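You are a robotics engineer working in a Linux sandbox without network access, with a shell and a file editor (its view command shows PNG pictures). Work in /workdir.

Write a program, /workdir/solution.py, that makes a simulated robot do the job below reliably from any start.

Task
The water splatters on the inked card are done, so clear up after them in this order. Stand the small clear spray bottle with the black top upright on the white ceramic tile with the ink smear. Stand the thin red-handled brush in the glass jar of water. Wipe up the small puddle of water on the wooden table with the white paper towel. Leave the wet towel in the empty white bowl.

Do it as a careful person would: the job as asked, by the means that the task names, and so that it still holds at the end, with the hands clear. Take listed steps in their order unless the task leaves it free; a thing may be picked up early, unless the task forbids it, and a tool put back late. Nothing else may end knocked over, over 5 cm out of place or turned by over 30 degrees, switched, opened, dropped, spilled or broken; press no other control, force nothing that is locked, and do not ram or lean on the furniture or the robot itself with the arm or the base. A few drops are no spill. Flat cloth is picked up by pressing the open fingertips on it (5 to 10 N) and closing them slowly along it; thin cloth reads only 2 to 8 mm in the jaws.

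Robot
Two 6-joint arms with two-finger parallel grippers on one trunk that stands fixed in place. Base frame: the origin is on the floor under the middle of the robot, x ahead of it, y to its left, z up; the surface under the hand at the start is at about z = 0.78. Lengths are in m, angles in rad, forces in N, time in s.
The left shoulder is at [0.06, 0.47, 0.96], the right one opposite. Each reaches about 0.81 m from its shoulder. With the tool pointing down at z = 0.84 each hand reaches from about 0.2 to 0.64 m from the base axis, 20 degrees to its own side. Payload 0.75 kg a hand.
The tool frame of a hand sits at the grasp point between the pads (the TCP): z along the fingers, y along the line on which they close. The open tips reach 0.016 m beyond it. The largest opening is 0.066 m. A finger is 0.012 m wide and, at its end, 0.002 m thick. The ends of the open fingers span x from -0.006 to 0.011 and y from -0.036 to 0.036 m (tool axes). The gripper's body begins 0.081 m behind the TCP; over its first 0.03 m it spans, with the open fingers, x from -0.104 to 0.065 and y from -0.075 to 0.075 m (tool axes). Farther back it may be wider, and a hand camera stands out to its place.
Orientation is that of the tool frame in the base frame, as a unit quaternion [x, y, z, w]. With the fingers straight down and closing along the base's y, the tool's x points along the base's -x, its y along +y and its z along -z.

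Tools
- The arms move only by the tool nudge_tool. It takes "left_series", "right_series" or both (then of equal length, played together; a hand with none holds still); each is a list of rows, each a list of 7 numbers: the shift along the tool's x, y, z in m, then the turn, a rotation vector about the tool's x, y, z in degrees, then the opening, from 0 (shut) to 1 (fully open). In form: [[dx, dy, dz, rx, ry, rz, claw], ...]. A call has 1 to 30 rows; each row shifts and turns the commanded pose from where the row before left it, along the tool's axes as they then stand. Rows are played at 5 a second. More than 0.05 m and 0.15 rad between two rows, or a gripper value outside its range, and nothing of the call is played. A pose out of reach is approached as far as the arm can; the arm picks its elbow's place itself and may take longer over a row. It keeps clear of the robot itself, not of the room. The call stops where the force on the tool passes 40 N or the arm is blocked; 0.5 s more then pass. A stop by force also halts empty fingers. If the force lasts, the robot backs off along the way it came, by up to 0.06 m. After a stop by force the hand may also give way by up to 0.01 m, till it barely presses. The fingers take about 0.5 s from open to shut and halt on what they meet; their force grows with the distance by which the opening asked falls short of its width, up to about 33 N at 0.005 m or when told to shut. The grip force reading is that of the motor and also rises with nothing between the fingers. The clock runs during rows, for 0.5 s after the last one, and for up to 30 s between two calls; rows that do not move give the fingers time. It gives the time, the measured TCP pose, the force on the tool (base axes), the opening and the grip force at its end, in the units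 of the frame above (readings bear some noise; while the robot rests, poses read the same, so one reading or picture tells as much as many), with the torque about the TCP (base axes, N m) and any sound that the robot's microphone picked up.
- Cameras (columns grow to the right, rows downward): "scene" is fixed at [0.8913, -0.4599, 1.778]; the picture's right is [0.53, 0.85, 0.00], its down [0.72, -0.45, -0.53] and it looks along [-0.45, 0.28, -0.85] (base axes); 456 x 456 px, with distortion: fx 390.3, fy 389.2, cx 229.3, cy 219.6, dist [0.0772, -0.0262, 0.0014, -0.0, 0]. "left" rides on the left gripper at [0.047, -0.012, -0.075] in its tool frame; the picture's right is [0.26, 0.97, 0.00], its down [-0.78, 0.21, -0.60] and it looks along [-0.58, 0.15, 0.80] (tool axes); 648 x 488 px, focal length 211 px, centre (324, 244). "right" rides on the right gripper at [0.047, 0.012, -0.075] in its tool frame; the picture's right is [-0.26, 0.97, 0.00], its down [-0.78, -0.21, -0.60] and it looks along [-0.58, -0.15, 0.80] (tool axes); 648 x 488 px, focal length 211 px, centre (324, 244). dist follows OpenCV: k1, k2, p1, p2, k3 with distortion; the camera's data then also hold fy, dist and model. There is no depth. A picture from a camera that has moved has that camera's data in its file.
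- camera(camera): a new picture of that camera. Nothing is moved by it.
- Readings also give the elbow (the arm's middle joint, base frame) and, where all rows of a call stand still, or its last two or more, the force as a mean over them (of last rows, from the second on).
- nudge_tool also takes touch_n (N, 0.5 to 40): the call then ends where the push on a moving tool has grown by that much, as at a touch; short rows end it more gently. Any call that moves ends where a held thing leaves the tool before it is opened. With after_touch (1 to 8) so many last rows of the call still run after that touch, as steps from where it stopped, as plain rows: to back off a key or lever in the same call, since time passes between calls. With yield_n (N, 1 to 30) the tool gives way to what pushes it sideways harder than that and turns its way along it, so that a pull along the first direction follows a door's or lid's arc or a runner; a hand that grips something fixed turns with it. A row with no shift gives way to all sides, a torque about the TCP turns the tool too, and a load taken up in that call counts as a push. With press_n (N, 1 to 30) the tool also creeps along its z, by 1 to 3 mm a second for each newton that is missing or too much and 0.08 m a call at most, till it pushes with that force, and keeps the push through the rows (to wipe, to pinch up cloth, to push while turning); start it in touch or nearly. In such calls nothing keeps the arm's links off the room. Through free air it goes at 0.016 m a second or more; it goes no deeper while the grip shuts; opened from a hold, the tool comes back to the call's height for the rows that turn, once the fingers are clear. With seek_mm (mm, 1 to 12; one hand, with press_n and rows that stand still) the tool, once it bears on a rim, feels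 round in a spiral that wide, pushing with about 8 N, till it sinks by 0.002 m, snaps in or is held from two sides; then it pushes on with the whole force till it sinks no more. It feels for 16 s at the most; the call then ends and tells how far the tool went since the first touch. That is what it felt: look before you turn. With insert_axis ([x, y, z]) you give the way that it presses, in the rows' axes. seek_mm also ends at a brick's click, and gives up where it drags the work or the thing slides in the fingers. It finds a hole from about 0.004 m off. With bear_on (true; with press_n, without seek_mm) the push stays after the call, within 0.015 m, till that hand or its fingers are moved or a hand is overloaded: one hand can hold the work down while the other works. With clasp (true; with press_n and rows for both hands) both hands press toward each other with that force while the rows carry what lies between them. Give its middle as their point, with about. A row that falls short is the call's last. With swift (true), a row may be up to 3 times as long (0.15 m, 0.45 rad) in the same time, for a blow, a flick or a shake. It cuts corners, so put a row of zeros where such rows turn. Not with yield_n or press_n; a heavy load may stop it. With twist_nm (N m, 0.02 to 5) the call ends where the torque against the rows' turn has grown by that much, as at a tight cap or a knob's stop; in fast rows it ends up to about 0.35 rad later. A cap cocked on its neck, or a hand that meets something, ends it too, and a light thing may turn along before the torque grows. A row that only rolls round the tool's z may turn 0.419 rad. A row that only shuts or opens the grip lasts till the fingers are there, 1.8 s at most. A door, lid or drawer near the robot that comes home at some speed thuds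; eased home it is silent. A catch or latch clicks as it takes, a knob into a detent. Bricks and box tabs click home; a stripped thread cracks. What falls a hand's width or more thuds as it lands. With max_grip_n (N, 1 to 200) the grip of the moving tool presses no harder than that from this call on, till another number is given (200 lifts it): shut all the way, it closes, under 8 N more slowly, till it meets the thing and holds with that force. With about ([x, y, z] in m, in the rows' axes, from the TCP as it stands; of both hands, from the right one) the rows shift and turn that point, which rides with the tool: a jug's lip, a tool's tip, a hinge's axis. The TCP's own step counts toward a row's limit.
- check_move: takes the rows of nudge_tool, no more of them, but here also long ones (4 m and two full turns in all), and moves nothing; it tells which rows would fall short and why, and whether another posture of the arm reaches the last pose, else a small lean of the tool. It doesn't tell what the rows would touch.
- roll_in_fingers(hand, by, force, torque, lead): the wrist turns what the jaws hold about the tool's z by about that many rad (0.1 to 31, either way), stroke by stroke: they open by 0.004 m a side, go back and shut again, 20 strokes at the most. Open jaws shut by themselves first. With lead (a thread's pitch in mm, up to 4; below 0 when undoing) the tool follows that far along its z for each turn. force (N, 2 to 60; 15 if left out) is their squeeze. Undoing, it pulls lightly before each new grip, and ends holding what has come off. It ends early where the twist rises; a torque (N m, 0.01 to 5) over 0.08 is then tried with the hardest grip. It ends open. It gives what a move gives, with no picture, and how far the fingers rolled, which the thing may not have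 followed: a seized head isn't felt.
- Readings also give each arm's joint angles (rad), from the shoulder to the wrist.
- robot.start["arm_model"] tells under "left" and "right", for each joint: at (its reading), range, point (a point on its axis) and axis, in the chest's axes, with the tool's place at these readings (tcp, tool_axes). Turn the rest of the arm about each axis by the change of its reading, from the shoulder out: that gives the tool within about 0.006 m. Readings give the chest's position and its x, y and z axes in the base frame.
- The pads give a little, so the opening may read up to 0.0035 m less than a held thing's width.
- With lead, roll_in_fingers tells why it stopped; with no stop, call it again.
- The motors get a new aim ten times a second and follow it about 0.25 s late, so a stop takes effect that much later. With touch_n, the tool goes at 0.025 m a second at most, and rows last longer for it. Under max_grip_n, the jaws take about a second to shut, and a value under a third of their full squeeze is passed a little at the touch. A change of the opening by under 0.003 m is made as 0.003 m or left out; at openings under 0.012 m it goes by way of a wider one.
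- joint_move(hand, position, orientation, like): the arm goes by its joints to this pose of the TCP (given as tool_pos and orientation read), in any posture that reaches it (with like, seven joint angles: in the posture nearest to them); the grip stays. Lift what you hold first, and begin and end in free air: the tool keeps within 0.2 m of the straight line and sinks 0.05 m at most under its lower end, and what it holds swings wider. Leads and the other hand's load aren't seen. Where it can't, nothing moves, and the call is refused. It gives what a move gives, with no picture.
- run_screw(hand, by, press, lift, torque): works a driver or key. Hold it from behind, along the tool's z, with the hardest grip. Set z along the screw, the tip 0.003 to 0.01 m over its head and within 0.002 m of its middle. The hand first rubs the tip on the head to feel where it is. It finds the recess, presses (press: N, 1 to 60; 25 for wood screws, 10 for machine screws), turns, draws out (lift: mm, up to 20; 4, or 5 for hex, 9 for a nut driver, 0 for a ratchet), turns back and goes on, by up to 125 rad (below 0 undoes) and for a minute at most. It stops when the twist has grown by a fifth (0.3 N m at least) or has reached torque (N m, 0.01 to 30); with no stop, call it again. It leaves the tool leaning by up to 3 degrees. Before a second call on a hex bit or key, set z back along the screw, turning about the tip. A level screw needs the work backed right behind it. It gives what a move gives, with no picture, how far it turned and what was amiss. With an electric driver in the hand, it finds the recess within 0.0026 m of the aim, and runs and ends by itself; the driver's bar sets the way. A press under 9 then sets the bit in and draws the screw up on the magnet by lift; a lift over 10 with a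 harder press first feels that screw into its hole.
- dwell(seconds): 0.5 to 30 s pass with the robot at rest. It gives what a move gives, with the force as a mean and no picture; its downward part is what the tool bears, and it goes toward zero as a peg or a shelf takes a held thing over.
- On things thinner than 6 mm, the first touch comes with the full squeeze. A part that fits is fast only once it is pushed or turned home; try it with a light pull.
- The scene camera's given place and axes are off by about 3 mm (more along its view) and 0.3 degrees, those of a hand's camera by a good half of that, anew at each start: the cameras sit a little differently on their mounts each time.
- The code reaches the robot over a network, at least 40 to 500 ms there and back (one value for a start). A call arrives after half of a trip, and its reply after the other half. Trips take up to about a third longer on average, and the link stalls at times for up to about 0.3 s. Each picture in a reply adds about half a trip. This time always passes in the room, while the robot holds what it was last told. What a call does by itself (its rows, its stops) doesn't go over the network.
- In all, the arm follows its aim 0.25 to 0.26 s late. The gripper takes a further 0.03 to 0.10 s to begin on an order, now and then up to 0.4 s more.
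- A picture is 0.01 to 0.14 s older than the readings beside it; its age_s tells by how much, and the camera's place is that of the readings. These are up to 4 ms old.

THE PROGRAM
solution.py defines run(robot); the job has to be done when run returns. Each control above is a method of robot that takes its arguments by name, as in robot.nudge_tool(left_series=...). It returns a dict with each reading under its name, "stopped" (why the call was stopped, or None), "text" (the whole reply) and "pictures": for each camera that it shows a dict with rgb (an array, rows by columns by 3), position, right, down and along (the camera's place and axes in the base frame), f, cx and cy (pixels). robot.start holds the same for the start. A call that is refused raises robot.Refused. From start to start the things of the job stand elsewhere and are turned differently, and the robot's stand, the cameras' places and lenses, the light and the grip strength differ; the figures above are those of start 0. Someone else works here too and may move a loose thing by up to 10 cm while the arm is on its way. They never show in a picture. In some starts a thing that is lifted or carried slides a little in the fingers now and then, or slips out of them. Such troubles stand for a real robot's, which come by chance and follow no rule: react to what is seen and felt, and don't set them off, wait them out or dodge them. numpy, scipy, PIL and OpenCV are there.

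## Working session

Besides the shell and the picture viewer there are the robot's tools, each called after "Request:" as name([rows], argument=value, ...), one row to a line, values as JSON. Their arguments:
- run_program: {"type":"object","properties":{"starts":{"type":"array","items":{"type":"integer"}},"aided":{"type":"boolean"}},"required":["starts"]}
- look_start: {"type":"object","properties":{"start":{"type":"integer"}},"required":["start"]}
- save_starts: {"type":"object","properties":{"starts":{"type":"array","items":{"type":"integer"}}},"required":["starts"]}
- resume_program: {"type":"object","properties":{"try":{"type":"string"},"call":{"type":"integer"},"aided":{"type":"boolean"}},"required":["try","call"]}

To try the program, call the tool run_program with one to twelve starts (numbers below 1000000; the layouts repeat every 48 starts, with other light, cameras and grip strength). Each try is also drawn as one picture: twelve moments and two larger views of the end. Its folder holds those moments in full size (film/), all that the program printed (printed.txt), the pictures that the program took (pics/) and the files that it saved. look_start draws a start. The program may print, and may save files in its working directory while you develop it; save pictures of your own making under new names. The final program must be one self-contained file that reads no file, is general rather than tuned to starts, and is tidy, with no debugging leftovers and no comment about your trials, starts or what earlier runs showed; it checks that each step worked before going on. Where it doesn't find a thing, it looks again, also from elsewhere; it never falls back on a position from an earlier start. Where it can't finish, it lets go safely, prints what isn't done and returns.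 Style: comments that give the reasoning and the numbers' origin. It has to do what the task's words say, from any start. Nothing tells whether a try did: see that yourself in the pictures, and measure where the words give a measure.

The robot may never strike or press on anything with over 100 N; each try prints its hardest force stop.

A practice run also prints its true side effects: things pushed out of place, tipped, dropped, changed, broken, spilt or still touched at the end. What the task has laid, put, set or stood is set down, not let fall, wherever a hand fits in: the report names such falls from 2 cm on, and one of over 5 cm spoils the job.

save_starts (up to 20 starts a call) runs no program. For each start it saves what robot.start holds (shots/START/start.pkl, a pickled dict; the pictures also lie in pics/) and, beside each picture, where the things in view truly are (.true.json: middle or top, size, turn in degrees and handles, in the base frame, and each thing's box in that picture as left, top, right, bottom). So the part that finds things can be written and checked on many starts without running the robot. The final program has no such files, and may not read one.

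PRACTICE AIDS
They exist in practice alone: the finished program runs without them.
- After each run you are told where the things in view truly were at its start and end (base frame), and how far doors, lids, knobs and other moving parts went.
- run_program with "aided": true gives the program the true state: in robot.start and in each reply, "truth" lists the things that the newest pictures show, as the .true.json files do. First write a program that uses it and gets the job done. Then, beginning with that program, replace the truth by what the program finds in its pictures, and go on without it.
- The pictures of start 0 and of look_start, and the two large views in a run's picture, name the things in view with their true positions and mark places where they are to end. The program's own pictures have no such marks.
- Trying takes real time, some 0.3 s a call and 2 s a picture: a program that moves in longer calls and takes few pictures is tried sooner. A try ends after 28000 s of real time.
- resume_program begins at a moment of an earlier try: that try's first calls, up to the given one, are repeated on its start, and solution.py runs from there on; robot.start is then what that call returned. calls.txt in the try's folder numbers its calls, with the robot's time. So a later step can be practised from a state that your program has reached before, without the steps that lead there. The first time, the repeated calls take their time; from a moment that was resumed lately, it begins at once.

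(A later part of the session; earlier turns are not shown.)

```bash
cd /workdir/dev; cat p2_find.py
```

```text
# ---------------------------------------------------------------------------------------------------------------------
# Finding the bottle and the brush. Both are rods: round bodies with a foot and an axis.

Rod = namedtuple("Rod", "foot axis score")
# A stretch of a rod, by heights above the foot and radii. A weight below 0 says that it must not have that shade.
Band = namedtuple("Band", "shade heights radii weight")

BOTTLE = [
    Band("black", [0.090, 0.094, 0.098, 0.109, 0.114, 0.122, 0.127],
         [0.0165, 0.0165, 0.016, 0.011, 0.011, 0.007, 0.007], 1.0),  # collar, neck and button
    Band("black", [0.017, 0.024, 0.031], [BOTTLE_RADIUS] * 3, 0.3),  # the label, which does not go all round
    Band("black", [0.058, 0.066, 0.074, 0.082], [BOTTLE_RADIUS] * 4, -0.4),  # the clear body
    Band("black", [0.135, 0.14, 0.15], [0.007] * 3, -0.3),  # the air above the button
]
# The hand that holds the bottle sees little of its top, so there the outline of the clear body counts most.
# Where the black begins tells how far it has slid.
HELD_BOTTLE = [BOTTLE[0]._replace(weight=0.4), BOTTLE[2]._replace(weight=-0.3),
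               Band("edge", np.linspace(0.005, 0.06, 14), [0.016] * 14, 1.0)]
# A black plug has much the shape of the bottle's top, but it sits on a wide, white socket strip.
NOT_A_PLUG = Band("grey", [0.03, 0.045, 0.06, 0.075], [0.042] * 4, -0.4)
BRUSH = [  # its foot is the tip of the bristles
    Band("red", np.linspace(0.05, 0.169, 12), np.interp(np.arange(12), [0, 3, 11], [0.0035, 0.004, 0.0018]), 1.0),
    Band("red", [0.036, 0.044, 0.175, 0.183], [0.002] * 4, -0.3),  # the ferrule, and the air beyond the handle
    Band("dim", [0.010, 0.015, 0.020], [0.003, 0.0035, 0.0035], 0.25),  # the bristles, which tell the ends apart
]


def rod_score(view, model, feet, axes):
    """For each of many poses: how well a rod fits the picture (about 1 at best), and how much of it is in sight."""
    def mean(shade, points):
        points = np.stack(points, 1).reshape(len(feet), -1, 3)
        seen = view.sample(view.open, points).mean(1)
        return view.sample(shade, points).mean(1) / np.maximum(seen, 0.3), seen  # a mere glimpse counts for less

    score, sight = 0.0, []
    for band in model:
        centres = feet[:, None] + axes[:, None] * np.asarray(band.heights)[:, None]
        rays = centres - view.place
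        side = unit(np.cross(axes[:, None], rays))
        front = np.cross(axes[:, None], side)
        radius = np.asarray(band.radii)[:, None]
        shade = view.shades[band.shade] * view.open
        if band.weight < 0:
            # Seen along the axis the bands hide each other, so only a view from the side can object.
            sideways = ramp(-(unit(rays) * front).sum(-1).mean(1), 0.2, 0.6)
            flanks = [centres + 0.7 * radius * (front + sign * side) for sign in (1, -1)]
            score = score + band.weight * sideways * mean(shade, flanks)[0]
            continue
        # The outline lies where the lines of sight graze the body, a little toward the camera.
        slant = np.clip(radius / np.maximum(-(rays * front).sum(-1, keepdims=True), 1e-6), 0, 0.9)
        edges = [(slant * front + sign * np.sqrt(1 - slant ** 2) * side)[:, :, None] for sign in (1, -1)]
        if band.shade == "edge":
            score = score + band.weight * mean(shade, [centres + edge[:, :, 0] * radius for edge in edges])[0]
            continue
        # Compare inside with outside, from 1.5 pixels (the lens's blur) off the outline.
        steps = 1.5 * np.linalg.norm(rays, axis=-1, keepdims=True) / view.focal[0] + radius * [0, 0.3, 0.7]
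        (inside, seen), (outside, _) = (mean(shade, [centres[:, :, None] + edge * radii[..., None] for edge in edges])
                                        for radii in (np.maximum(radius - steps, 0), radius + steps))
        score = score + band.weight * (inside - outside)
        sight.append(seen)
    return score, sight[0]


def fit_rod(views, model, pose_of, guesses, spread):
    """The pose that fits all views best: the best of the guesses, refined by the cross-entropy method.

    pose_of turns rows of parameters into feet and axes; spread is how far apart the guesses lie.
    """
    def scores(trials):
        feet, axes = np.broadcast_arrays(*pose_of(trials))
        score, sight = np.moveaxis([rod_score(view, model, feet, axes) for view in views], 1, 0)
        return (score * sight).sum(0) / np.maximum(sight.sum(0), 0.7)

    if len(guesses) == 0:
        return Rod(np.zeros(3), UP, -1.0)
    chance = np.random.default_rng(0)
    guesses = chance.permutation(guesses)[:24000]  # this bounds the time, and the batches bound the memory
    batches = np.array_split(guesses, len(guesses) // 3000 + 1)
    best = guesses[np.argmax(np.concatenate([scores(batch) for batch in batches]))]
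    scatter = np.diag(np.square(spread))
    for _ in range(9):
        trials = np.vstack([best, chance.multivariate_normal(best, scatter, 300)])
        values = scores(trials)
        leaders = trials[np.argsort(-values)[:25]]
        best, scatter = leaders[0], 1.3 * np.cov(leaders.T)
    foot, axis = np.broadcast_arrays(*pose_of(leaders.mean(0)[None]))
    return Rod(foot[0], axis[0], values.max())


def spots(views, shade, height, stride, allowed):
    """Places over which some view shows a shade at that height: the only ones worth a guess."""
    points = GRID[::stride, ::stride] + UP * height
    hits = sum(view.sample(view.shades[shade] * view.open, points) > 0.35 for view in views)
    return points[(hits > 0) & allowed[::stride, ::stride]][:, :2]


def with_headings(places, count):
    return np.c_[np.repeat(places, count, 0), np.tile(np.arange(count) * 2 * np.pi / count, len(places))]


def lying(radius, middle):
    """Poses of a lying rod, from the place of the point at middle from its foot, and its heading."""
    return lambda p: (np.c_[p[:, :2], np.full(len(p), TABLE + radius)] - middle * toward(p[:, 2]), toward(p[:, 2]))


def find_standing_bottle(views, allowed, model=BOTTLE):
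    level = TABLE + 0.003  # between the table and the tile's top
    return fit_rod(views, model, lambda p: (np.c_[p, np.full(len(p), level)], UP),
                   spots(views, "black", 0.1, 2, allowed), [0.004, 0.004])


def find_lying_bottle(views, allowed):
    guesses = with_headings(spots(views, "black", BOTTLE_RADIUS, 3, allowed), 16)
    return fit_rod(views, BOTTLE + [NOT_A_PLUG], lying(BOTTLE_RADIUS, 0.1), guesses, [0.005, 0.005, 0.2])


def find_lying_brush(views, allowed):
    guesses = with_headings(spots(views, "red", 0.004, 1, allowed), 60)
    return fit_rod(views, BRUSH, lying(0.004, 0.11), guesses, [0.005, 0.005, 0.05])


def find_propped_brush(views, jar, runs):
    """The brush leaning on the jar's rim. runs is the range of its tip's distance from there, counted outward."""
    low, high = np.transpose([(-3.3, 3.3), runs] + [(-0.01, 0.01)] * 2)  # heading, run, error of the jar's place

    def pose_of(p):
        p = np.clip(p, low, high)
        outward = toward(p[:, 0])
        rim = at(jar, TABLE + JAR_HEIGHT) + 0.03 * outward + p[:, 2:] @ np.eye(2, 3)
        span = UP * (JAR_HEIGHT - 0.003) - p[:, 1:2] * outward
        return rim - span, unit(span)

    guesses = np.random.default_rng(0).uniform(low, high, (24000, 4))
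    return fit_rod(views, BRUSH, pose_of, guesses, [0.06, 0.005, 0.003, 0.003])


def refind_rod(views, model, rod, shifts, hinge, pivot):
    """A rod near a known pose: moved by up to about each of the shifts, and turned by up to about hinge at pivot."""
    def pose_of(p):
        p = np.clip(p, -1.3, 1.3)
        rotations = turn(p[:, :1] * hinge)
        return pivot + rotations @ (rod.foot - pivot) + p[:, 1:] @ shifts, rotations @ rod.axis

    guesses = np.random.default_rng(0).uniform(-1, 1, (2000, 1 + len(shifts)))
    return fit_rod(views, model, pose_of, guesses, np.full(1 + len(shifts), 0.25))


# ---------------------------------------------------------------------------------------------------------------------
# Finding the jar, the bowl, the tile and the puddle. For every cell of the table as the thing's middle, each score
# function tells how well a view fits (about 1 at best) and how much of the thing that view would see.

Place = namedtuple("Place", "centre score")


def stencil(radius):
    """The offsets of the cells round a cell, as complex numbers."""
    steps = np.arange(-int(radius / CELL) - 1, int(radius / CELL) + 2) * CELL
    return steps[:, None] + 1j * steps[None, :]


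def ring_mean(view, image, inner, outer, height):
    """The mean of an image over a level ring round each cell, and the share of that ring that is in sight."""
    ring = (np.abs(stencil(outer)) >= inner) & (np.abs(stencil(outer)) <= outer)
    total, seen = (cv2.filter2D(view.sample(layer, GRID + UP * height), -1, (ring / ring.sum()).astype(np.float32),
                                borderType=cv2.BORDER_CONSTANT) for layer in (image * view.free, view.free))
    return total / np.maximum(seen, 0.3), seen


def rim_score(view, radius, height):
    """How well edges follow a level circle. A rim may be bright or dark: squaring the gradient drops its sign."""
    points = GRID + UP * height
    seen = shrink(view.sample(view.free, points) > 0.99, 3)
    slope = np.dot(np.dstack(np.gradient(view.sample(view.shades["light"], points))), [1, 1j])
    grain = seen * slope ** 2 / (blur(np.abs(slope) ** 2, 1) + 0.02 ** 2)  # 0.02 is the pictures' noise
    offsets = stencil(radius + 2 * CELL)
    ring = ramp(np.abs(np.abs(offsets) - radius), 2 * CELL, 0.5 * CELL)
    kernel = ring / ring.sum() * np.exp(2j * np.angle(offsets))
    return sum(cv2.filter2D(part(grain).astype(np.float32), -1, part(kernel).astype(np.float32))
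               for part in (np.real, np.imag))


def jar_score(view):
    """A greyish disc of water, with the circles of the mouth, the water line and the base one above the other."""
    shades = view.shades
    glassy = (ramp(shades["pale"], 0.1, 0.35) * ramp(shades["light"], -0.8, -0.55)
              * (1 - shades["purple"]) * (1 - shades["blue"]))
    inside, sight = ring_mean(view, glassy, 0, JAR_RADIUS, WATER_HEIGHT)
    outside = ring_mean(view, glassy, JAR_RADIUS, JAR_RADIUS + 0.015, WATER_HEIGHT)[0]
    mouth, water, base = (rim_score(view, *rim) for rim in ((0.033, JAR_HEIGHT), (0.031, WATER_HEIGHT), (0.032, 0.003)))
    return (inside - outside + (mouth + (water + base) / 2)) / 2, sight


def bowl_score(view):
    """A white disc with a rim."""
    inside, sight = ring_mean(view, view.shades["grey"], 0, BOWL_RADIUS, BOWL_HEIGHT)
    outside = ring_mean(view, view.shades["grey"], BOWL_RADIUS, BOWL_RADIUS + 0.015, BOWL_HEIGHT)[0]
    return (inside - outside + rim_score(view, BOWL_RADIUS, BOWL_HEIGHT)) / 2, sight


def tile_score(view):
    """A white patch with blue ink in its middle. Without the ink, which the bottle may hide, it scores half."""
    glaze = view.shades["grey"] * ramp(view.shades["light"], -0.5, -0.3)
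    inside, sight = ring_mean(view, glaze, 0, TILE_HALF, TILE_HEIGHT)
    outside = ring_mean(view, glaze, 1.15 * TILE_HALF, 1.5 * TILE_HALF, TILE_HEIGHT)[0]
    smear = ring_mean(view, view.shades["blue"], 0, 0.03, TILE_HEIGHT)[0]
    border = ring_mean(view, view.shades["white"], 0.035, 0.05, TILE_HEIGHT)[0]
    return (inside - outside) * ramp(smear, -0.04, 0.04) * ramp(border, 0.2, 0.6), sight


def puddle_score(view):
    """A wet patch some 6 cm across with plain wood all round, and not as dark as a solid thing would be."""
    wet = np.clip(view.shades["wet"], -0.3, 0.45)  # water reads about 0.35
    inside, sight = ring_mean(view, wet, 0, 0.022, 0)
    outside = ring_mean(view, wet, 0.04, 0.06, 0)[0]
    strange = ring_mean(view, ramp(np.abs(view.shades["wet"]), 0.25, 0.5), 0.04, 0.06, 0)[0]
    solid = ring_mean(view, ramp(view.shades["light"], -0.2, -0.35), 0, 0.022, 0)[0]
    return (inside - outside) / 0.35 * ramp(strange + solid, 0.5, 0.1), sight


PLACE_SCORES = {"jar": jar_score, "bowl": bowl_score, "tile": tile_score, "puddle": puddle_score}


def place_map(views, name):
    """The mean score over the views, and their number, for each cell. Views flatter than 30 degrees fade out."""
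    scores, sights = np.moveaxis([PLACE_SCORES[name](view) for view in views], 1, 0)
    sights = sights * [ramp(unit(view.place - GRID)[..., 2], 0.25, 0.5) for view in views]
    return (scores * sights).sum(0) / np.maximum(sights.sum(0), 0.7), sights.sum(0)


def peak(scores):
    return Place(GRID[np.unravel_index(np.argmax(scores), scores.shape)], scores.max())


# ---------------------------------------------------------------------------------------------------------------------
# Finding what has no fixed shape: the towel and the water

Sheet = namedtuple("Sheet", "centre score mask")  # the score is its area


def chart(views, shade, height=0.0):
    """A shade seen from above (NaN where nothing sees). The least of all views is taken, which does away with glare."""
    points = GRID + UP * height
    return np.fmin.reduce([np.where((view.sample(view.free, points) > 0.99) & (unit(view.place - points)[..., 2] > 0.4),
                                    view.sample(view.shades[shade], points), np.nan) for view in views])


def largest_sheet(mask):
    """The largest patch that is not larger than the open towel (0.2 by 0.14 m) with a quarter to spare."""
    labels, count = ndimage.label(grow(shrink(mask, 5), 5))  # the opening removes the mat's white lines
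    patches = [ndimage.binary_fill_holes(labels == label) for label in range(1, count + 1)]
    patches = [patch for patch in patches if patch.sum() * CELL ** 2 < 0.036]
    if not patches:
        return Sheet(None, 0.0, None)
    mask = max(patches, key=np.sum)
    return Sheet(GRID[mask].mean(0), mask.sum() * CELL ** 2, mask)


def find_creases(view, bowl):
    """White paper in a white bowl shows only by its folds; on the empty floor the light changes far more gently."""
    points = GRID + UP * BOWL_HEIGHT / 2
    slope = np.hypot(*np.gradient(view.sample(blur(view.shades["light"], 1), points)))
    floor = shrink(view.sample(view.open, points) > 0.99, 7) & (apart(GRID, bowl) < 0.055)
    return largest_sheet(grow((slope > 0.07) & floor, 7))


def find_water(view, wood):
    """The wet cells among those of bare wood, and the cells that this view can judge.

    The boards differ in colour as much as wet and dry do, so each cell is compared with its neighbours along the grain.
    """
    pale, light = (view.sample(view.shades[shade], GRID) for shade in ("pale", "light"))
    paper = grow(shrink(blur(pale, 1) > 0.55, 5), 15)  # with its shadow
    bare = wood & shrink(view.sample(view.free, GRID) > 0.99, 5) & ~paper
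    bare &= bare.sum(1, keepdims=True) > 50  # twice the puddle's width, so that a row's median is dry

    def excess(image, window):
        result = np.zeros_like(image)
        for row in np.flatnonzero(bare.any(1)):
            values = image[row, bare[row]]
            result[row, bare[row]] = values - ndimage.median_filter(values, window, mode="nearest")
        return blur(result, 1)

    # Water is greyer than the wood but not brighter. A window of 18 cm shows a puddle, taken at half its contrast;
    # one of 6 cm follows the wood more closely and so shows fainter, small rests.
    broad, small = (excess(pale, window) - 2 * np.maximum(excess(light, window), 0) for window in (71, 25))
    return bare & ((broad > 0.11) | (small > 0.06)), bare
```

```bash
cd /workdir/dev; cat p3_arm.py
```

```text
# ---------------------------------------------------------------------------------------------------------------------
# The arms

# A hull round one finger, in tool axes from the face of its pad.
FINGER = np.array([[0.012, 0, 0.017], [-0.007, 0, 0.017], [-0.016, 0, -0.04], [-0.016, 0, -0.085],
                   [0.022, 0.003, -0.02], [0.028, 0.025, -0.037], [0.028, 0.05, -0.06], [0, 0.05, -0.085]])
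# The two edges of the fingertips. The front one is the lower when the lean is above 0.
TIP_FRONT, TIP_BACK = np.array([0.011, 0, 0.016]), np.array([-0.006, 0, 0.016])


def fingers(opening):
    return [(FINGER + [0, opening / 2, 0]) * [1, side, 1] for side in (1, -1)]


def hand_points(opening):
    """Points on the outside of the hand, in tool axes."""
    half = np.array(box((-0.015, 0.018), [opening / 2 + 0.015], [-0.01])  # fingers
                    + box((-0.025, 0, 0.028), [opening / 2 + 0.03], (-0.035, -0.055))  # their roots
                    + box((-0.03, 0, 0.03), (0.015, 0.045, 0.077), (-0.072, -0.095))  # their rail
                    + box([0.067], [0.022], (-0.068, -0.088))  # camera
                    + box((-0.11, -0.085, -0.06), [0.026], (-0.095, -0.135))  # the body's long side
                    + box((-0.04, 0.04), [0.035], (-0.15, -0.19, -0.23)))  # wrist
    return np.vstack([half, half * [1, -1, 1]])


def wrist(tcp, axes):
    return tcp - WRIST * axes[:, 2]


class Arm:
    """One arm, moved to poses (TCP, tool axes) of the scene camera's frame in spite of its faulty readings."""

    JOINTS = [0, 1, 3, 4, 5, 6]  # the third of the seven readings belongs to no joint and stays 0
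    # How large the faults may be. Together they make up the 2 to 6 degrees and few millimetres of the description.
    FAULT_SIZES = np.r_[np.array([1.5, 1.5, 1.5, 4, 3, 3]) * DEG,  # offsets of the joints
                        [1.5 * DEG] * 3,  # give of shoulder, elbow and wrist under gravity, per m of lever
                        [0.012, 0.012, 0.004],  # shift of the scene camera's frame: 3 mm and 0.3 degrees at 1.2 m
                        [0.002] * 3]  # seat of the hand camera

    def __init__(self, robot, side):
        self.robot, self.side = robot, side
        model, chest = robot.start["arm_model"][side], np.array(robot.start["chest position"])
        self.zero, self.limits, hinges, pins = (np.array(model[key])[self.JOINTS]
                                                for key in ("at", "range", "axis", "point"))
        self.hinges, self.pins = unit(hinges), pins + chest
        self.shoulder = self.pins[1]
        self.zero_tcp = np.array(model["tcp"]) + chest
        self.zero_axes = Rotation.from_matrix(np.transpose(model["tool_axes"])).as_matrix()
        self.faults = np.zeros(15)
        self.fixes = []  # where the camera was seen to be, at which joint readings
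        self.claw = 1.0
        self.drag = np.array([0, 0.3, 0, 0, 0, 0])  # which way friction holds each joint back, from -1 to 1
        self.read(robot.start)
        view = View(robot.start["pictures"][side])
        axes = Rotation.from_quat(robot.start[side + "_orientation"]).as_matrix()
        self.mount = axes.T @ (view.place - robot.start[side + "_tool_pos"]), axes.T @ view.axes
        self.wood = view.wood

    def read(self, reply):
        self.joints = np.array(reply[self.side + "_joint angles"])[self.JOINTS]
        self.opening = reply[self.side + "_opening"]
        self.elbow = np.array(reply[self.side + "_elbow"])

    # Where the arm is

    def nominal(self, joints):
        """TCP, tool axes and Jacobian as the robot itself reckons them."""
        axes, shift, hinges, pins = np.eye(3), np.zeros(3), [], []
        for hinge, pin, rotation in zip(self.hinges, self.pins, turn(self.hinges * (joints - self.zero)[:, None])):
            hinges.append(axes @ hinge)
            pins.append(axes @ pin + shift)
            axes, shift = axes @ rotation, shift + axes @ (pin - rotation @ pin)
        tcp = axes @ self.zero_tcp + shift
        return tcp, axes @ self.zero_axes, np.hstack([np.cross(hinges, tcp - np.array(pins)), hinges]).T

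    def actual(self, joints, faults=None):
        """The same with the faults put in."""
        faults = self.faults if faults is None else faults
        lever = self.nominal(joints)[2][2]
        give = np.array([0, faults[6], faults[7], faults[8], faults[8], 0])
        tcp, axes, jacobian = self.nominal(joints + faults[:6] - give * lever)
        return tcp + faults[9:12], axes, jacobian

    def pose(self):
        return self.actual(self.joints)[:2]

    def bodies(self):
        """Hulls round hand, fingers, upper arm and forearm (6 cm thick), to mask them out of other cameras' views."""
        tcp, axes = self.pose()
        link = np.array(box(*[(-0.03, 0.03)] * 3))
        hand = hand_points(self.opening)
        return ([tcp + part @ axes.T for part in [hand[hand[:, 2] < -0.06]] + fingers(self.opening)]
                + [np.vstack([self.elbow + link, end + link]) for end in (self.shoulder, wrist(tcp, axes))])

    def lens(self, joints, faults):
        tcp, axes, _ = self.actual(joints, faults)
        return tcp + axes @ (self.mount[0] + faults[12:]), axes @ self.mount[1]

    def look(self, reply=None):
        """A view of the hand's camera, without the fingers."""
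        view = View((reply or self.robot.camera(camera=self.side))["pictures"][self.side], self.wood)
        view.place, view.axes = self.mount
        view = view.without(fingers(self.opening))
        view.joints = self.joints
        view.place, view.axes = self.lens(self.joints, self.faults)
        return view

    def calibrate(self, views, scene):
        """Learn the faults from these views and correct their poses. The first time, the doubt narrows in rounds."""
        earlier = self.fixes
        for shift, spin in [(0.004, 1.0)] if earlier else [(0.02, 6.0), (0.008, 2.0), (0.004, 1.0)]:
            self.fixes = list(earlier)
            for view in views:
                change, spread, match = align(view, scene, np.diag([shift] * 3 + [spin * DEG] * 3) ** 2)
                if match > 0.45:  # pictures that are not in register hardly correlate
                    seen = view.moved(change)
                    # The fit knows nothing of play in the joints or of things' thickness, so it is trusted less.
                    noise = 4 * spread + np.diag([0.0015] * 3 + [0.4 * DEG] * 3) ** 2
                    self.fixes.append((view.joints, seen.place, seen.axes, np.linalg.inv(noise)))
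            self.refit()
            for view in views:
                view.place, view.axes = self.lens(view.joints, self.faults)

    def refit(self):
        """Least squares over all fixes; those that disagree count less and less (six errors square to 6 on average)."""
        for tolerance in (1e4, 100, 20, 10, 10):
            information = np.diag(self.FAULT_SIZES ** -2)
            pull = -information @ self.faults
            for joints, place, axes, weight in self.fixes:
                poses = [self.lens(joints, self.faults + nudge) for nudge in np.eye(16, 15) * 1e-4]
                misses = np.array([np.r_[place - p, turn_of(axes @ a.T)] for p, a in poses])
                miss, slope = misses[15], (misses[15] - misses[:15]) / 1e-4
                weight = weight / (1 + miss @ weight @ miss / tolerance)
                information, pull = information + slope @ weight @ slope.T, pull + slope @ weight @ miss
            self.faults = self.faults + np.linalg.solve(information, pull)

    # What it can reach

    def solve(self, tcp, axes, joints):
        """Joint readings for a pose, by damped Newton steps from the given ones; None if there are none."""
        for _ in range(25):
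            now, now_axes, jacobian = self.actual(joints)
            miss = np.r_[tcp - now, turn_of(axes @ now_axes.T)]
            if np.abs(miss).max() < 3e-4:
                return joints
            step = jacobian.T @ np.linalg.solve(jacobian @ jacobian.T + 1e-4 * np.eye(6), miss)
            joints = np.clip(joints + step * min(1, 0.5 / np.abs(step).max()), *self.limits.T)
        return None

    def bearing(self, point):
        return heading_of(point - self.shoulder)

    def span(self, tcp, axes):
        return np.linalg.norm(wrist(tcp, axes) - self.shoulder)

    def posture(self, tcp, axes):
        """Joint readings for a pose, always with the elbow up and the wrist bent down, so that no move flips them."""
        joints = np.array([self.bearing(wrist(tcp, axes)) * self.hinges[0, 2], 0.3, 1.5, 0, 1.0, 0])
        rest = self.actual(joints)[1].T @ axes
        roll = np.arctan2(rest[1, 0] - rest[0, 1], rest[0, 0] + rest[1, 1])
        joints[5] = roll * np.sign(self.hinges[5] @ self.zero_axes[:, 2])
        found = self.solve(tcp, axes, np.clip(joints, *self.limits.T))
        if found is None and abs(roll) > 2.6:  # near half a turn, the other way round may be the one within range
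            joints[5] *= -1
            found = self.solve(tcp, axes, np.clip(joints, *self.limits.T))
        return found

    def strain(self, tcp, axes):
        """A cost for poses near the arm's limits and singular postures: 0 is at ease, 1 begins to be awkward."""
        joints = self.posture(tcp, axes) if self.span(tcp, axes) < 0.63 else None  # upper arm plus forearm
        if joints is None:
            return np.inf
        room = np.minimum(joints - self.limits[:, 0], self.limits[:, 1] - joints).min()
        excess = [(1.1 - joints[2]) / 0.2,  # a straightening elbow, at which the joints' friction ...
                  (0.85 - joints[2]) / 0.05,  # ... soon reads as a force near the 40 N that stops a call
                  (joints[2] - 2.3) / 0.15,  # a folded elbow
                  (0.4 - joints[4]) / 0.15,  # a straight wrist
                  (abs(joints[3]) - 1.2) / 0.4,  # a twisted forearm
                  (0.3 - room) / 0.1,  # any joint near its end
                  (0.2 - apart(wrist(tcp, axes), self.shoulder)) / 0.04]  # the wrist near the arm's own base
        return (np.maximum(excess, 0) ** 2).sum()

    # Moving

    def command(self, joints):
        """The pose to ask for so that the soft joints come to rest at these readings.

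        The numbers are the joints' lag behind their command in degrees, as their own readings give it. The shoulder
        bears the arm, so its friction and its sag grow with the lever.
        """
        lever = abs(self.nominal(joints)[2][2, 1])
        friction = np.array([0.25, 0.5 + 1.3 * lever, 0.5, 0.3, 0.35, 0.2])
        sag = np.array([0, 2.4 * lever - 0.5, 0, 0, 0, 0])
        return self.nominal(joints + (self.drag * friction - sag) * DEG)[:2]

    def play(self, rows, **options):
        """Play rows, 30 to a call. Any stop (force, a blocked arm, a lost load) is trouble."""
        for first in range(0, len(rows), 30):
            series = {self.side + "_series": np.array(rows[first:first + 30]).tolist()}
            reply = self.robot.nudge_tool(**series, **options)
            self.read(reply)
            if reply["stopped"]:
                raise Trouble(reply["stopped"])

    def move(self, tcp, axes=None, step=0.025, claw=None):
        """Take the TCP straight to a pose, by step a row, while the wrist turns the way that its joints allow."""
        here, here_axes = self.pose()
        axes = here_axes if axes is None else axes
        begin, end = self.joints, self.posture(tcp, axes)
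        if end is None:
            raise Trouble("a pose is out of reach")
        self.claw = self.claw if claw is None else claw
        count = int(max(np.linalg.norm(tcp - here) / step, np.abs(end - begin).max() / 0.12,
                        np.linalg.norm(turn_of(here_axes.T @ axes)) / 0.11)) + 1
        rows, before, (last, last_axes) = [], begin, self.command(begin)
        for part in np.arange(1, count + 1) / count:
            between = begin + part * (end - begin)
            joints = self.solve(here + part * (tcp - here), self.actual(between)[1], between)
            joints = between if joints is None else joints
            self.drag = np.clip(self.drag + (joints - before) / (0.2 * DEG), -1, 1)  # friction reverses with the joint
            point, point_axes = self.command(joints)
            shift, spin = point - last, turn_of(last_axes.T @ point_axes)
            parts = int(max(np.linalg.norm(shift) / 0.045, np.linalg.norm(spin) / 0.14)) + 1  # within a row's limits
            rows += [np.r_[(last_axes @ turn(spin * i / parts)).T @ shift / parts, spin / parts / DEG, self.claw]
                     for i in range(parts)]
            before, last, last_axes = joints, point, point_axes
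        self.play(rows)

    def settle(self, tcp, axes, step):
        """Move, and correct what friction leaves over, down to 3 mm."""
        for _ in range(3):
            self.move(tcp, axes, step)
            if np.linalg.norm(tcp - self.pose()[0]) < 0.003:
                break

    def jaws(self, claw, rows, press=None, **options):
        """Bring the jaws to claw in the course of so many rows, pressing straight down meanwhile if asked to."""
        if press:
            options.update(press_n=press, insert_axis=(-self.pose()[1][2]).tolist())
        begin = claw if claw == self.claw else np.clip(self.opening / FULL_OPENING, 0, 1)
        # Under 12 mm the gripper makes small changes by way of a wider opening, which would let go.
        values = [value for value in np.linspace(begin, claw, rows + 1)[1:-1] if value * FULL_OPENING > 0.012]
        self.claw = claw
        self.play([np.r_[np.zeros(6), value] for value in values + [claw, claw]], **options)

    def touch_down(self, force):
        """Creep down until the hand sinks no more. Friction drowns the force reading, so the height has to tell."""
        for index in range(12):  # a free hand sinks 2 mm a call or more
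            height = self.pose()[0][2]
            self.jaws(self.claw, 4, press=force)
            if index and self.pose()[0][2] > height - 0.0007:  # the first call may only take up the friction
                return
        raise Trouble("the hand meets nothing to rest on")
```

```bash
cd /workdir/dev; sed -n 1,380p p4_job.py
```

```text
# ---------------------------------------------------------------------------------------------------------------------
# The job

Post = namedtuple("Post", "centre radius top")  # an upright cylinder to keep clear of
Load = namedtuple("Load", "arm name rod origin")  # what is held, its pose in tool axes, and where to put it back
Option = namedtuple("Option", "cost arm poses detail", defaults=[None])  # one way of doing something

MODELS = {"bottle": BOTTLE, "brush": BRUSH}
# About half of a perfect fit counts as found; of the towel, 10 cm2 have to show.
LEAST_SCORES = {"bottle": 0.5, "brush": 0.5, "jar": 0.48, "bowl": 0.55, "tile": 0.5, "puddle": 0.35, "towel": 0.001}
# A grasp asks for more of the brush, since one that was shifted along itself still half fits.
GRASP_SCORES = {"bottle": 0.5, "brush": 0.7}
# From these scores on a thing is in full view, so that its middle can be trusted to a few millimetres.
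CLEAR_SCORES = {"jar": 0.55, "bowl": 0.65, "tile": 0.78}
# What the jaws read with the thing between them: its width less the give of pads and wall. Empty jaws read 0.
# Below its range the bottle has slid down to its tapering top, which is no hold.
HELD_WIDTHS = {"bottle": (0.026, 0.036), "brush": (0.001, 0.012), "towel": (0.0005, 0.04)}
# The fingertips pass 5 cm over the tallest thing, the brush in the jar, and the hanging towel clears the table.
TRAVEL_HEIGHT = 1.02


def outline(post):
    ring = toward(np.arange(12) * np.pi / 6) * post.radius
    return np.vstack([at(post.centre, z) + ring for z in (TABLE, post.top)])


def zigzag(patch, heading):
    """Turning points of strokes over a patch of cells, square to heading. Lanes of 2 cm overlap under the wad."""
    across, along = toward(heading), toward(heading + np.pi / 2)
    offsets, points = patch @ across, []
    lanes = np.linspace(offsets.max() - 0.01, offsets.min() + 0.01, int(np.ptp(offsets) / 0.02) + 1)
    for index, lane in enumerate(lanes):
        strip = patch[np.abs(offsets - lane) < 0.01] @ along
        if len(strip):
            ends = (strip.max(), strip.min()) if index % 2 else (strip.min(), strip.max())
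            points += [at(lane * across + end * along, TABLE) for end in ends]
    return points


def cheapest(options, what):
    """The option that costs least, with the arm's mean strain over its poses added.

    Costs are squares of a drawback over the size at which it begins to matter. A total of 60, almost eight times
    that size, is no longer safe.
    """
    best, least = None, 60.0
    for option in sorted(options, key=lambda option: option.cost):
        cost = option.cost
        for pose in option.poses:
            if cost < least:
                cost += option.arm.strain(*pose) / len(option.poses)
        if cost < least:
            best, least = option, cost
    if best is None:
        raise Trouble("no safe way to " + what)
    return best


class Job:
    def __init__(self, robot):
        self.robot = robot
        self.arms = [Arm(robot, "left"), Arm(robot, "right")]
        self.first_scene = View(robot.start["pictures"]["scene"])
        self.first_views = {arm: arm.look(robot.start) for arm in self.arms}
        self.last_seen = {}  # each thing's place on the table
        self.posts = {}  # the tall things of the job
        self.clutter = []  # other obstacles
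        self.bottle_home = None  # where the bottle stood: a free spot once it has been taken
        self.wood = self.look_alikes = self.water = None  # maps: bare table, white things that are no towel, wet cells
        self.load = None
        self.drawn_clear = self.crumpled = self.soaked = self.wiped = False

    def other(self, arm):
        return self.arms[arm is self.arms[0]]

    def nearest_arm(self, name):
        return min(self.arms, key=lambda arm: apart(arm.shoulder, self.last_seen[name]))

    def holds(self, arm):
        return self.load is not None and self.load.arm is arm

    # Getting about

    def clearance(self, points, ignore=None):
        """The least gap between points and an obstacle. Heights and the stand are surer than places: 8 mm credit."""
        gaps = [np.maximum(points[:, 0] - 0.18, points[:, 2] - 0.835) + 0.008]  # front and top of the robot's stand
        bases = [Post(arm.shoulder, 0.08, 1.0) for arm in self.arms]
        for post in [post for name, post in self.posts.items() if name != ignore] + self.clutter + bases:
            gaps.append(np.maximum(apart(points, post.centre) - post.radius, points[:, 2] - post.top + 0.008))
        return np.min(gaps)

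    def crowding(self, poses, opening, ignore=None):
        """A cost for a hand that has less than 28 mm of room, in steps of the 5 mm by which the arm may stray."""
        points = np.vstack([tcp + hand_points(opening) @ axes.T for tcp, axes in poses])
        gap = min(self.clearance(points, ignore), points[:, 2].min() - TABLE + 0.012)
        return (max(0.028 - gap, 0) / 0.005) ** 2

    def above(self, arm, tcp, axes, height=TRAVEL_HEIGHT):
        """The point at that height over tcp, drawn in as far as it takes to keep the elbow well bent."""
        point = at(tcp, height)
        while arm.span(point, axes) > 0.56:
            point = point - 0.005 * toward(arm.bearing(wrist(point, axes)))
        return point

    def travel(self, arm, tcp, axes, claw=1.0, alone=True):
        """Go to a pose over the top of everything; if alone, the other arm makes way first."""
        if alone:
            self.park(self.other(arm))
        claw = None if self.holds(arm) else claw
        here, here_axes = arm.pose()
        if here[2] < TRAVEL_HEIGHT - 0.03:
            arm.move(self.above(arm, here, here_axes))
        if tcp[2] < TRAVEL_HEIGHT - 0.03:
            arm.move(self.above(arm, tcp, axes), axes, 0.035, claw)
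        arm.move(tcp, axes, 0.03, claw)

    def park(self, arm):
        """Take an arm out of the other's way: back over the stand or, with a load, to its own side of the table."""
        side = np.sign(arm.shoulder[1])
        x, y, heading = (0.33, 0.48, 0) if self.holds(arm) else (0.17, 0.27, -0.7)
        rest = np.array([x, y * side, TRAVEL_HEIGHT + 0.02])
        if np.linalg.norm(arm.pose()[0] - rest) > 0.04:
            self.travel(arm, rest, attitude(heading * side, 0), alone=False)

    # Looking

    def scene(self):
        view = View(self.robot.camera(camera="scene")["pictures"]["scene"], self.first_scene.wood)
        return view.without([body for arm in self.arms for body in arm.bodies()])

    def all_eyes(self):
        """Views of the loaded hand, the free hand and the scene camera."""
        arms = self.load.arm, self.other(self.load.arm)
        return [arm.look().without(self.other(arm).bodies()) for arm in arms] + [self.scene()]

    def vantage(self, arm, point, distances, keep_from=()):
        """A pose whose fingers, and so its camera, aim at point; from the first of the distances if that is easy."""
        options = []
        for distance, swing in itertools.product(distances, np.arange(-100, 101, 25) * DEG):
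            heading = arm.bearing(point) + swing
            tcp = at(point, TRAVEL_HEIGHT) - distance * toward(heading)
            axes = attitude(heading, np.arctan2(distance, TRAVEL_HEIGHT - TABLE - 0.02) + 2 * DEG)
            cost = swing ** 2 + 10 * abs(distance - distances[0]) + self.crowding([(tcp, axes)], FULL_OPENING)
            for body in keep_from:  # two hands stand out by 0.11 m each
                cost += (max(0.25 - min(apart(body, tcp), apart(body, wrist(tcp, axes))), 0) / 0.015) ** 2
            options.append(Option(cost, arm, [(tcp, axes)]))
        return cheapest(options, "look there").poses[0]

    def overlook(self, point):
        """Views of a point from a free hand over it and from the scene camera. They also refine that arm's model."""
        arm = min(self.arms, key=lambda arm: (self.holds(arm), apart(arm.shoulder, point)))
        self.travel(arm, *self.vantage(arm, point, [0.06, 0.02, -0.03, 0.11, 0.17, 0.24, 0.32]))
        view, scene = arm.look().without(self.other(arm).bodies()), self.scene()
        arm.calibrate([view], scene)
        return [view, scene]

    def post_watcher(self, point):
        """Let the free hand watch a point from the side, as the load hides it from the hand that holds it."""
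        tcp, axes = self.load.arm.pose()
        arm = self.other(self.load.arm)
        self.travel(arm, *self.vantage(arm, point, [0.25, 0.3, 0.35, 0.4, 0.45], [tcp, wrist(tcp, axes)]), alone=False)

    def past_tall_things(self, views):
        """The views with the tall things masked out, which would else be taken for something flat behind them."""
        bodies = [outline(Post(post.centre, post.radius + 0.006, post.top + 0.004)) for post in self.posts.values()]
        return [view.without(bodies) for view in views]

    def survey(self):
        """Learn the arms' faults and where everything is."""
        views = [self.first_scene]
        for arm in self.arms:
            side = np.sign(arm.shoulder[1])
            own = [self.first_views[arm]]
            # These poses cover the arm's half of the table and differ in every joint, which tells the faults apart.
            for x, y, z, heading, lean in [(0.36, 0.42, 1.02, -70, 0), (0.5, 0.25, 1.0, -110, 20),
                                           (0.47, 0.1, 1.0, -20, 25), (0.33, 0.05, 1.0, 20, 20)]:
                self.travel(arm, np.array([x, y * side, z]), attitude(heading * side * DEG, lean * DEG))
                own.append(arm.look())
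            arm.calibrate(own, self.first_scene)
            views += own
        if not self.note("bottle", find_standing_bottle(views, WORK_AREA, BOTTLE + [NOT_A_PLUG])):
            self.seek("bottle")
        self.bottle_home = self.last_seen["bottle"]
        # The purple heat tool, 55 mm high, is the one other thing near the job that is tall enough to be in the way.
        purple = chart(views, "purple", 0.03) > 0.3
        self.clutter = [Post(point, 0.02, TABLE + 0.055) for point in GRID[::8, ::8][purple[::8, ::8]]]
        for name in ("jar", "bowl", "tile", "brush", "puddle", "towel"):
            if not self.note(name, self.find(name, views, WORK_AREA)):
                self.seek(name)

        views = self.past_tall_things(views)
        from_puddle, from_towel = (apart(GRID, self.last_seen[name]) for name in ("puddle", "towel"))
        # The puddle reaches 35 mm from its middle, and the towel's corners 125 mm.
        covered = (np.fmax(chart(views, "pale"), chart(views, "wet")) > 0.3) & (from_puddle > 0.06)
        self.wood = ~grow(shrink(blur(covered, 1) > 0.5, 7), 11) & (GRID[..., 0] > TABLE_EDGE + 0.014)
        self.look_alikes = grow(shrink(chart(views, "grey") > 0.5, 5), 13) & (from_towel > 0.14)
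        self.water = from_puddle < 0.035
        return True

    def find(self, name, views, allowed):
        """The best candidate for a thing within the allowed cells."""
        if name == "bottle":
            rods = [find_standing_bottle(views, allowed), find_lying_bottle(views, allowed)]
            if "tile" in self.last_seen:
                # Cameras disagree by some millimetres about tall things. On the plain tile the nearest one will do.
                rod = find_standing_bottle(views[:1], allowed & (apart(GRID, self.last_seen["tile"]) < 0.04))
                rods.append(rod._replace(score=rod.score - 0.2))
        elif name == "brush":
            # In the jar its tip slides to the far wall. It leans on the outside only by mishap, so that loses ties.
            inside, outside = (find_propped_brush(views, self.last_seen["jar"], runs)
                               for runs in ((-0.06, -0.036), (0.025, 0.15)))
            rods = [find_lying_brush(views, allowed), inside, outside._replace(score=outside.score - 0.1)]
        elif name == "towel":
            return self.find_towel(views, allowed & (apart(GRID, self.last_seen["tile"]) > TILE_HALF + 0.015))
        else:
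            return peak(allowed * place_map(self.past_tall_things(views) if name == "puddle" else views, name)[0])
        # To a single camera a standing rod looks like one lying behind it, so standing wins a near tie.
        return max(rods, key=lambda rod: rod.score + 0.12 * rod.axis[2])

    def find_towel(self, views, allowed):
        flat_views = self.past_tall_things(views)
        if not self.crumpled:
            return largest_sheet((chart(flat_views, "white", 0.005) > 0.5) & allowed)
        # Crumpled it is smaller and greyer. It is in the bowl only if no part worth pinching (15 cm2) lies outside.
        outside = largest_sheet((chart(flat_views, "grey", 0.012) > 0.7) & allowed & ~self.look_alikes)
        return outside if outside.score > 0.0015 else find_creases(views[0], self.last_seen["bowl"])

    def note(self, name, found):
        """Remember where a thing is and the room that it takes; False if the candidate is not good enough."""
        if found.score < LEAST_SCORES[name]:
            return False
        if name == "bottle":
            centre = at(found.foot + 0.065 * found.axis, TABLE)  # it is 0.13 m tall
            upright = found.axis[2] > 0.5
            self.posts[name] = Post(centre, BOTTLE_RADIUS if upright else 0.065, TABLE + (0.14 if upright else 0.04))
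        elif name == "brush":
            centre = at(found.foot + 0.086 * found.axis, TABLE)  # it is 0.172 m long
            if found.axis[2] > 0.5:
                self.posts[name] = Post(found.foot + 0.135 * found.axis, 0.03, TABLE + 0.165)  # the part over the rim
        else:
            centre = found.centre
            if name == "jar":
                self.posts[name] = Post(centre, JAR_RADIUS, TABLE + JAR_HEIGHT)
            elif name == "bowl":
                self.posts[name] = Post(centre, BOWL_RADIUS, TABLE + BOWL_HEIGHT)
        self.last_seen[name] = centre
        return True

    def seek(self, name, goal=None):
        """Look for a thing where it was last, then ever farther off; keep an eye on its goal meanwhile."""
        near = self.last_seen.get(name, GRID[WORK_AREA].mean(0))
        elsewhere = np.array(box((0.32, 0.55), (-0.36, -0.18, 0, 0.18, 0.36), [TABLE]))
        for point in [near] + sorted(elsewhere, key=lambda point: apart(point, near)):
            views = self.overlook(point)
            if goal:
                self.revise(goal, views)
            # A thing may have been moved by 0.1 m, and reaches up to as far again from its middle.
            found = self.find(name, views, WORK_AREA & (apart(GRID, point) < 0.2))
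            if self.note(name, found):
                return found
        raise Trouble("cannot find the " + name)

    def revise(self, name, views):
        """Follow a tile, jar or bowl that may have been moved by 0.1 m; False if it is gone and not found again."""
        (scores, sight), distance = place_map(views, name), apart(GRID, self.last_seen[name])
        here, nearby = (peak(scores * (distance < reach)) for reach in (0.01, 0.13))
        # Hand and load hide parts of it and so lower its score; only a clearly better or an empty place means "gone".
        gone = sight[distance < 0.01].mean() > 0.6 and here.score < max(0.7 * nearby.score, 0.25)
        # The jar's like circles can stand in for each other, so without that its place is only refined.
        clear = nearby.score > CLEAR_SCORES[name] and (name != "jar" or here.score == nearby.score)
        return self.note(name, nearby) if gone or clear else True

    def check_goal(self, name, views):
        """Make sure that the load's goal is still where the way down was planned for."""
        before = self.last_seen[name]
        if not self.revise(name, views):
            self.put_back()
            self.seek(name)
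            raise Trouble(f"the {name} had to be looked for")
        if apart(before, self.last_seen[name]) > 0.015:
            raise Trouble(f"the {name} has been moved")

    # Holding

    def lift(self, arm, name, rod, height):
        self.load = Load(arm, name, rod, arm.pose())
        self.posts.pop(name, None)
        self.check_grip()
        tcp, axes = arm.pose()
        arm.move(self.above(arm, tcp, axes, tcp[2] + height), axes, 0.01)
        self.check_grip()

    def check_grip(self):
        arm, name = self.load.arm, self.load.name
        self.last_seen[name] = at(arm.pose()[0], TABLE)
        if not HELD_WIDTHS[name][0] < arm.opening < HELD_WIDTHS[name][1]:
            self.load = None
            raise Trouble(f"the {name} is not in the jaws")

    def held_rod(self):
        tcp, axes = self.load.arm.pose()
        return Rod(tcp + axes @ self.load.rod.foot, axes @ self.load.rod.axis, 1)

    def side_sight(self, view):
        """How well a view would show a swivel of the held brush: 1 if it sees all of it along the pads' line."""
        (tcp, axes), brush = self.load.arm.pose(), self.held_rod()
        _, [sight] = rod_score(view, BRUSH, brush.foot[None], brush.axis[None])
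        return sight * abs(unit(tcp - view.place) @ axes[:, 1])

    def check_seat(self, view, may_swivel):
        """See whether the held rod has slid along itself or swivelled between the pads, and allow for it.

        It goes by one view, since the errors between two cameras would pass for a swivel.
        """
        self.check_grip()
        held, (tcp, axes) = self.load.rod, self.load.arm.pose()
        # The bottle can slide down by 35 mm before the jaws tell, so the search for it is centred lower. Its own hand
        # sees it from behind, which tells its angle less well than the side view of the brush does.
        model, lower, unsure = (HELD_BOTTLE, 0.014, 5 * DEG) if self.load.name == "bottle" else (BRUSH, 0, 2 * DEG)
        guess = Rod(tcp + axes @ (held.foot - lower * held.axis), axes @ held.axis, 1)
        # The shifts across the rod and the small turn only take up the errors of camera and grasp.
        shifts = np.array([held.axis * 0.022, [0, 0.004, 0], np.cross(held.axis, [0, 0.005, 0])])
        found = refind_rod([view], model, guess, shifts @ axes.T, axes[:, 1] * (24 if may_swivel else 8) * DEG, tcp)
        if found.score > 0.55:
            # The grasp is known better than a picture tells, so only what exceeds the picture's error is believed.
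            angle = np.arcsin(np.cross(held.axis, found.axis @ axes)[1]) if may_swivel else 0
            slide = (found.foot - tcp) @ found.axis - held.foot @ held.axis
            rotation = turn([0, angle - np.clip(angle, -unsure, unsure), 0])
            shift = (slide - np.clip(slide, -0.006, 0.006)) * held.axis
            home, home_axes = self.load.origin
            self.load = self.load._replace(rod=Rod(rotation @ (held.foot + shift), rotation @ held.axis, found.score),
                                           origin=(home - home_axes @ shift, home_axes))

    def let_go(self):
        """Open slowly, by 2 to 3 cm, and draw back along the fingers."""
        arm, name = self.load.arm, self.load.name
        self.check_grip()
        tcp, axes = arm.pose()
        self.load = None
        arm.jaws(min(arm.opening / FULL_OPENING + (0.33 if name == "brush" else 0.5), 1), 5)
        arm.move(tcp - 0.08 * axes[:, 2], axes, 0.01)

    def put_back(self):
        arm, (tcp, axes) = self.load.arm, self.load.origin
        self.travel(arm, tcp + UP * 0.03, axes)
        arm.move(tcp + UP * 0.005, axes, 0.005)
        arm.touch_down(2)
        self.let_go()

    def recover(self):
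        """After trouble: find out what is still held, and take the hands out from among the things."""
        for arm in self.arms:
            arm.jaws(arm.claw, 2)  # jaws that lost their load get the time to shut
            if self.holds(arm):
                with contextlib.suppress(Trouble):
                    self.check_grip()
            tcp, axes = arm.pose()
            if tcp[2] > TRAVEL_HEIGHT - 0.03:
                continue
            if self.holds(arm):
                arm.move(self.above(arm, tcp, axes, max(tcp[2], self.load.origin[0][2] + 0.04)), axes, 0.01)
            else:
                if arm.claw == 0 and arm.opening > 0.0005:  # an unfinished grasp
                    arm.jaws(min(arm.opening / FULL_OPENING + 0.2, 1), 2)
                arm.move(tcp - 0.05 * axes[:, 2], axes, 0.01)

    # Grasping and standing rods

    def stance(self, held, base, heading, tilt):
        """The hand's pose that stands the held rod at base, tilted toward heading about a point 4 cm up."""
        axes = attitude(heading, np.arctan2(-held.axis[0], -held.axis[2]) - tilt)
        foot = base - 0.04 * np.tan(tilt) * toward(heading)
        return foot - axes @ held.foot, axes

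    def best_stance(self, arm, held, base, tilts, rise, opening, ignore):
        """The easiest stance, with its poses: down, raised by rise, and drawn back. The first tilt is liked best."""
        options = []
        for swing, tilt in itertools.product(np.arange(-120, 121, 12) * DEG, tilts):
            heading = arm.bearing(base) + swing
            tcp, axes = self.stance(held, base, heading, tilt)
```

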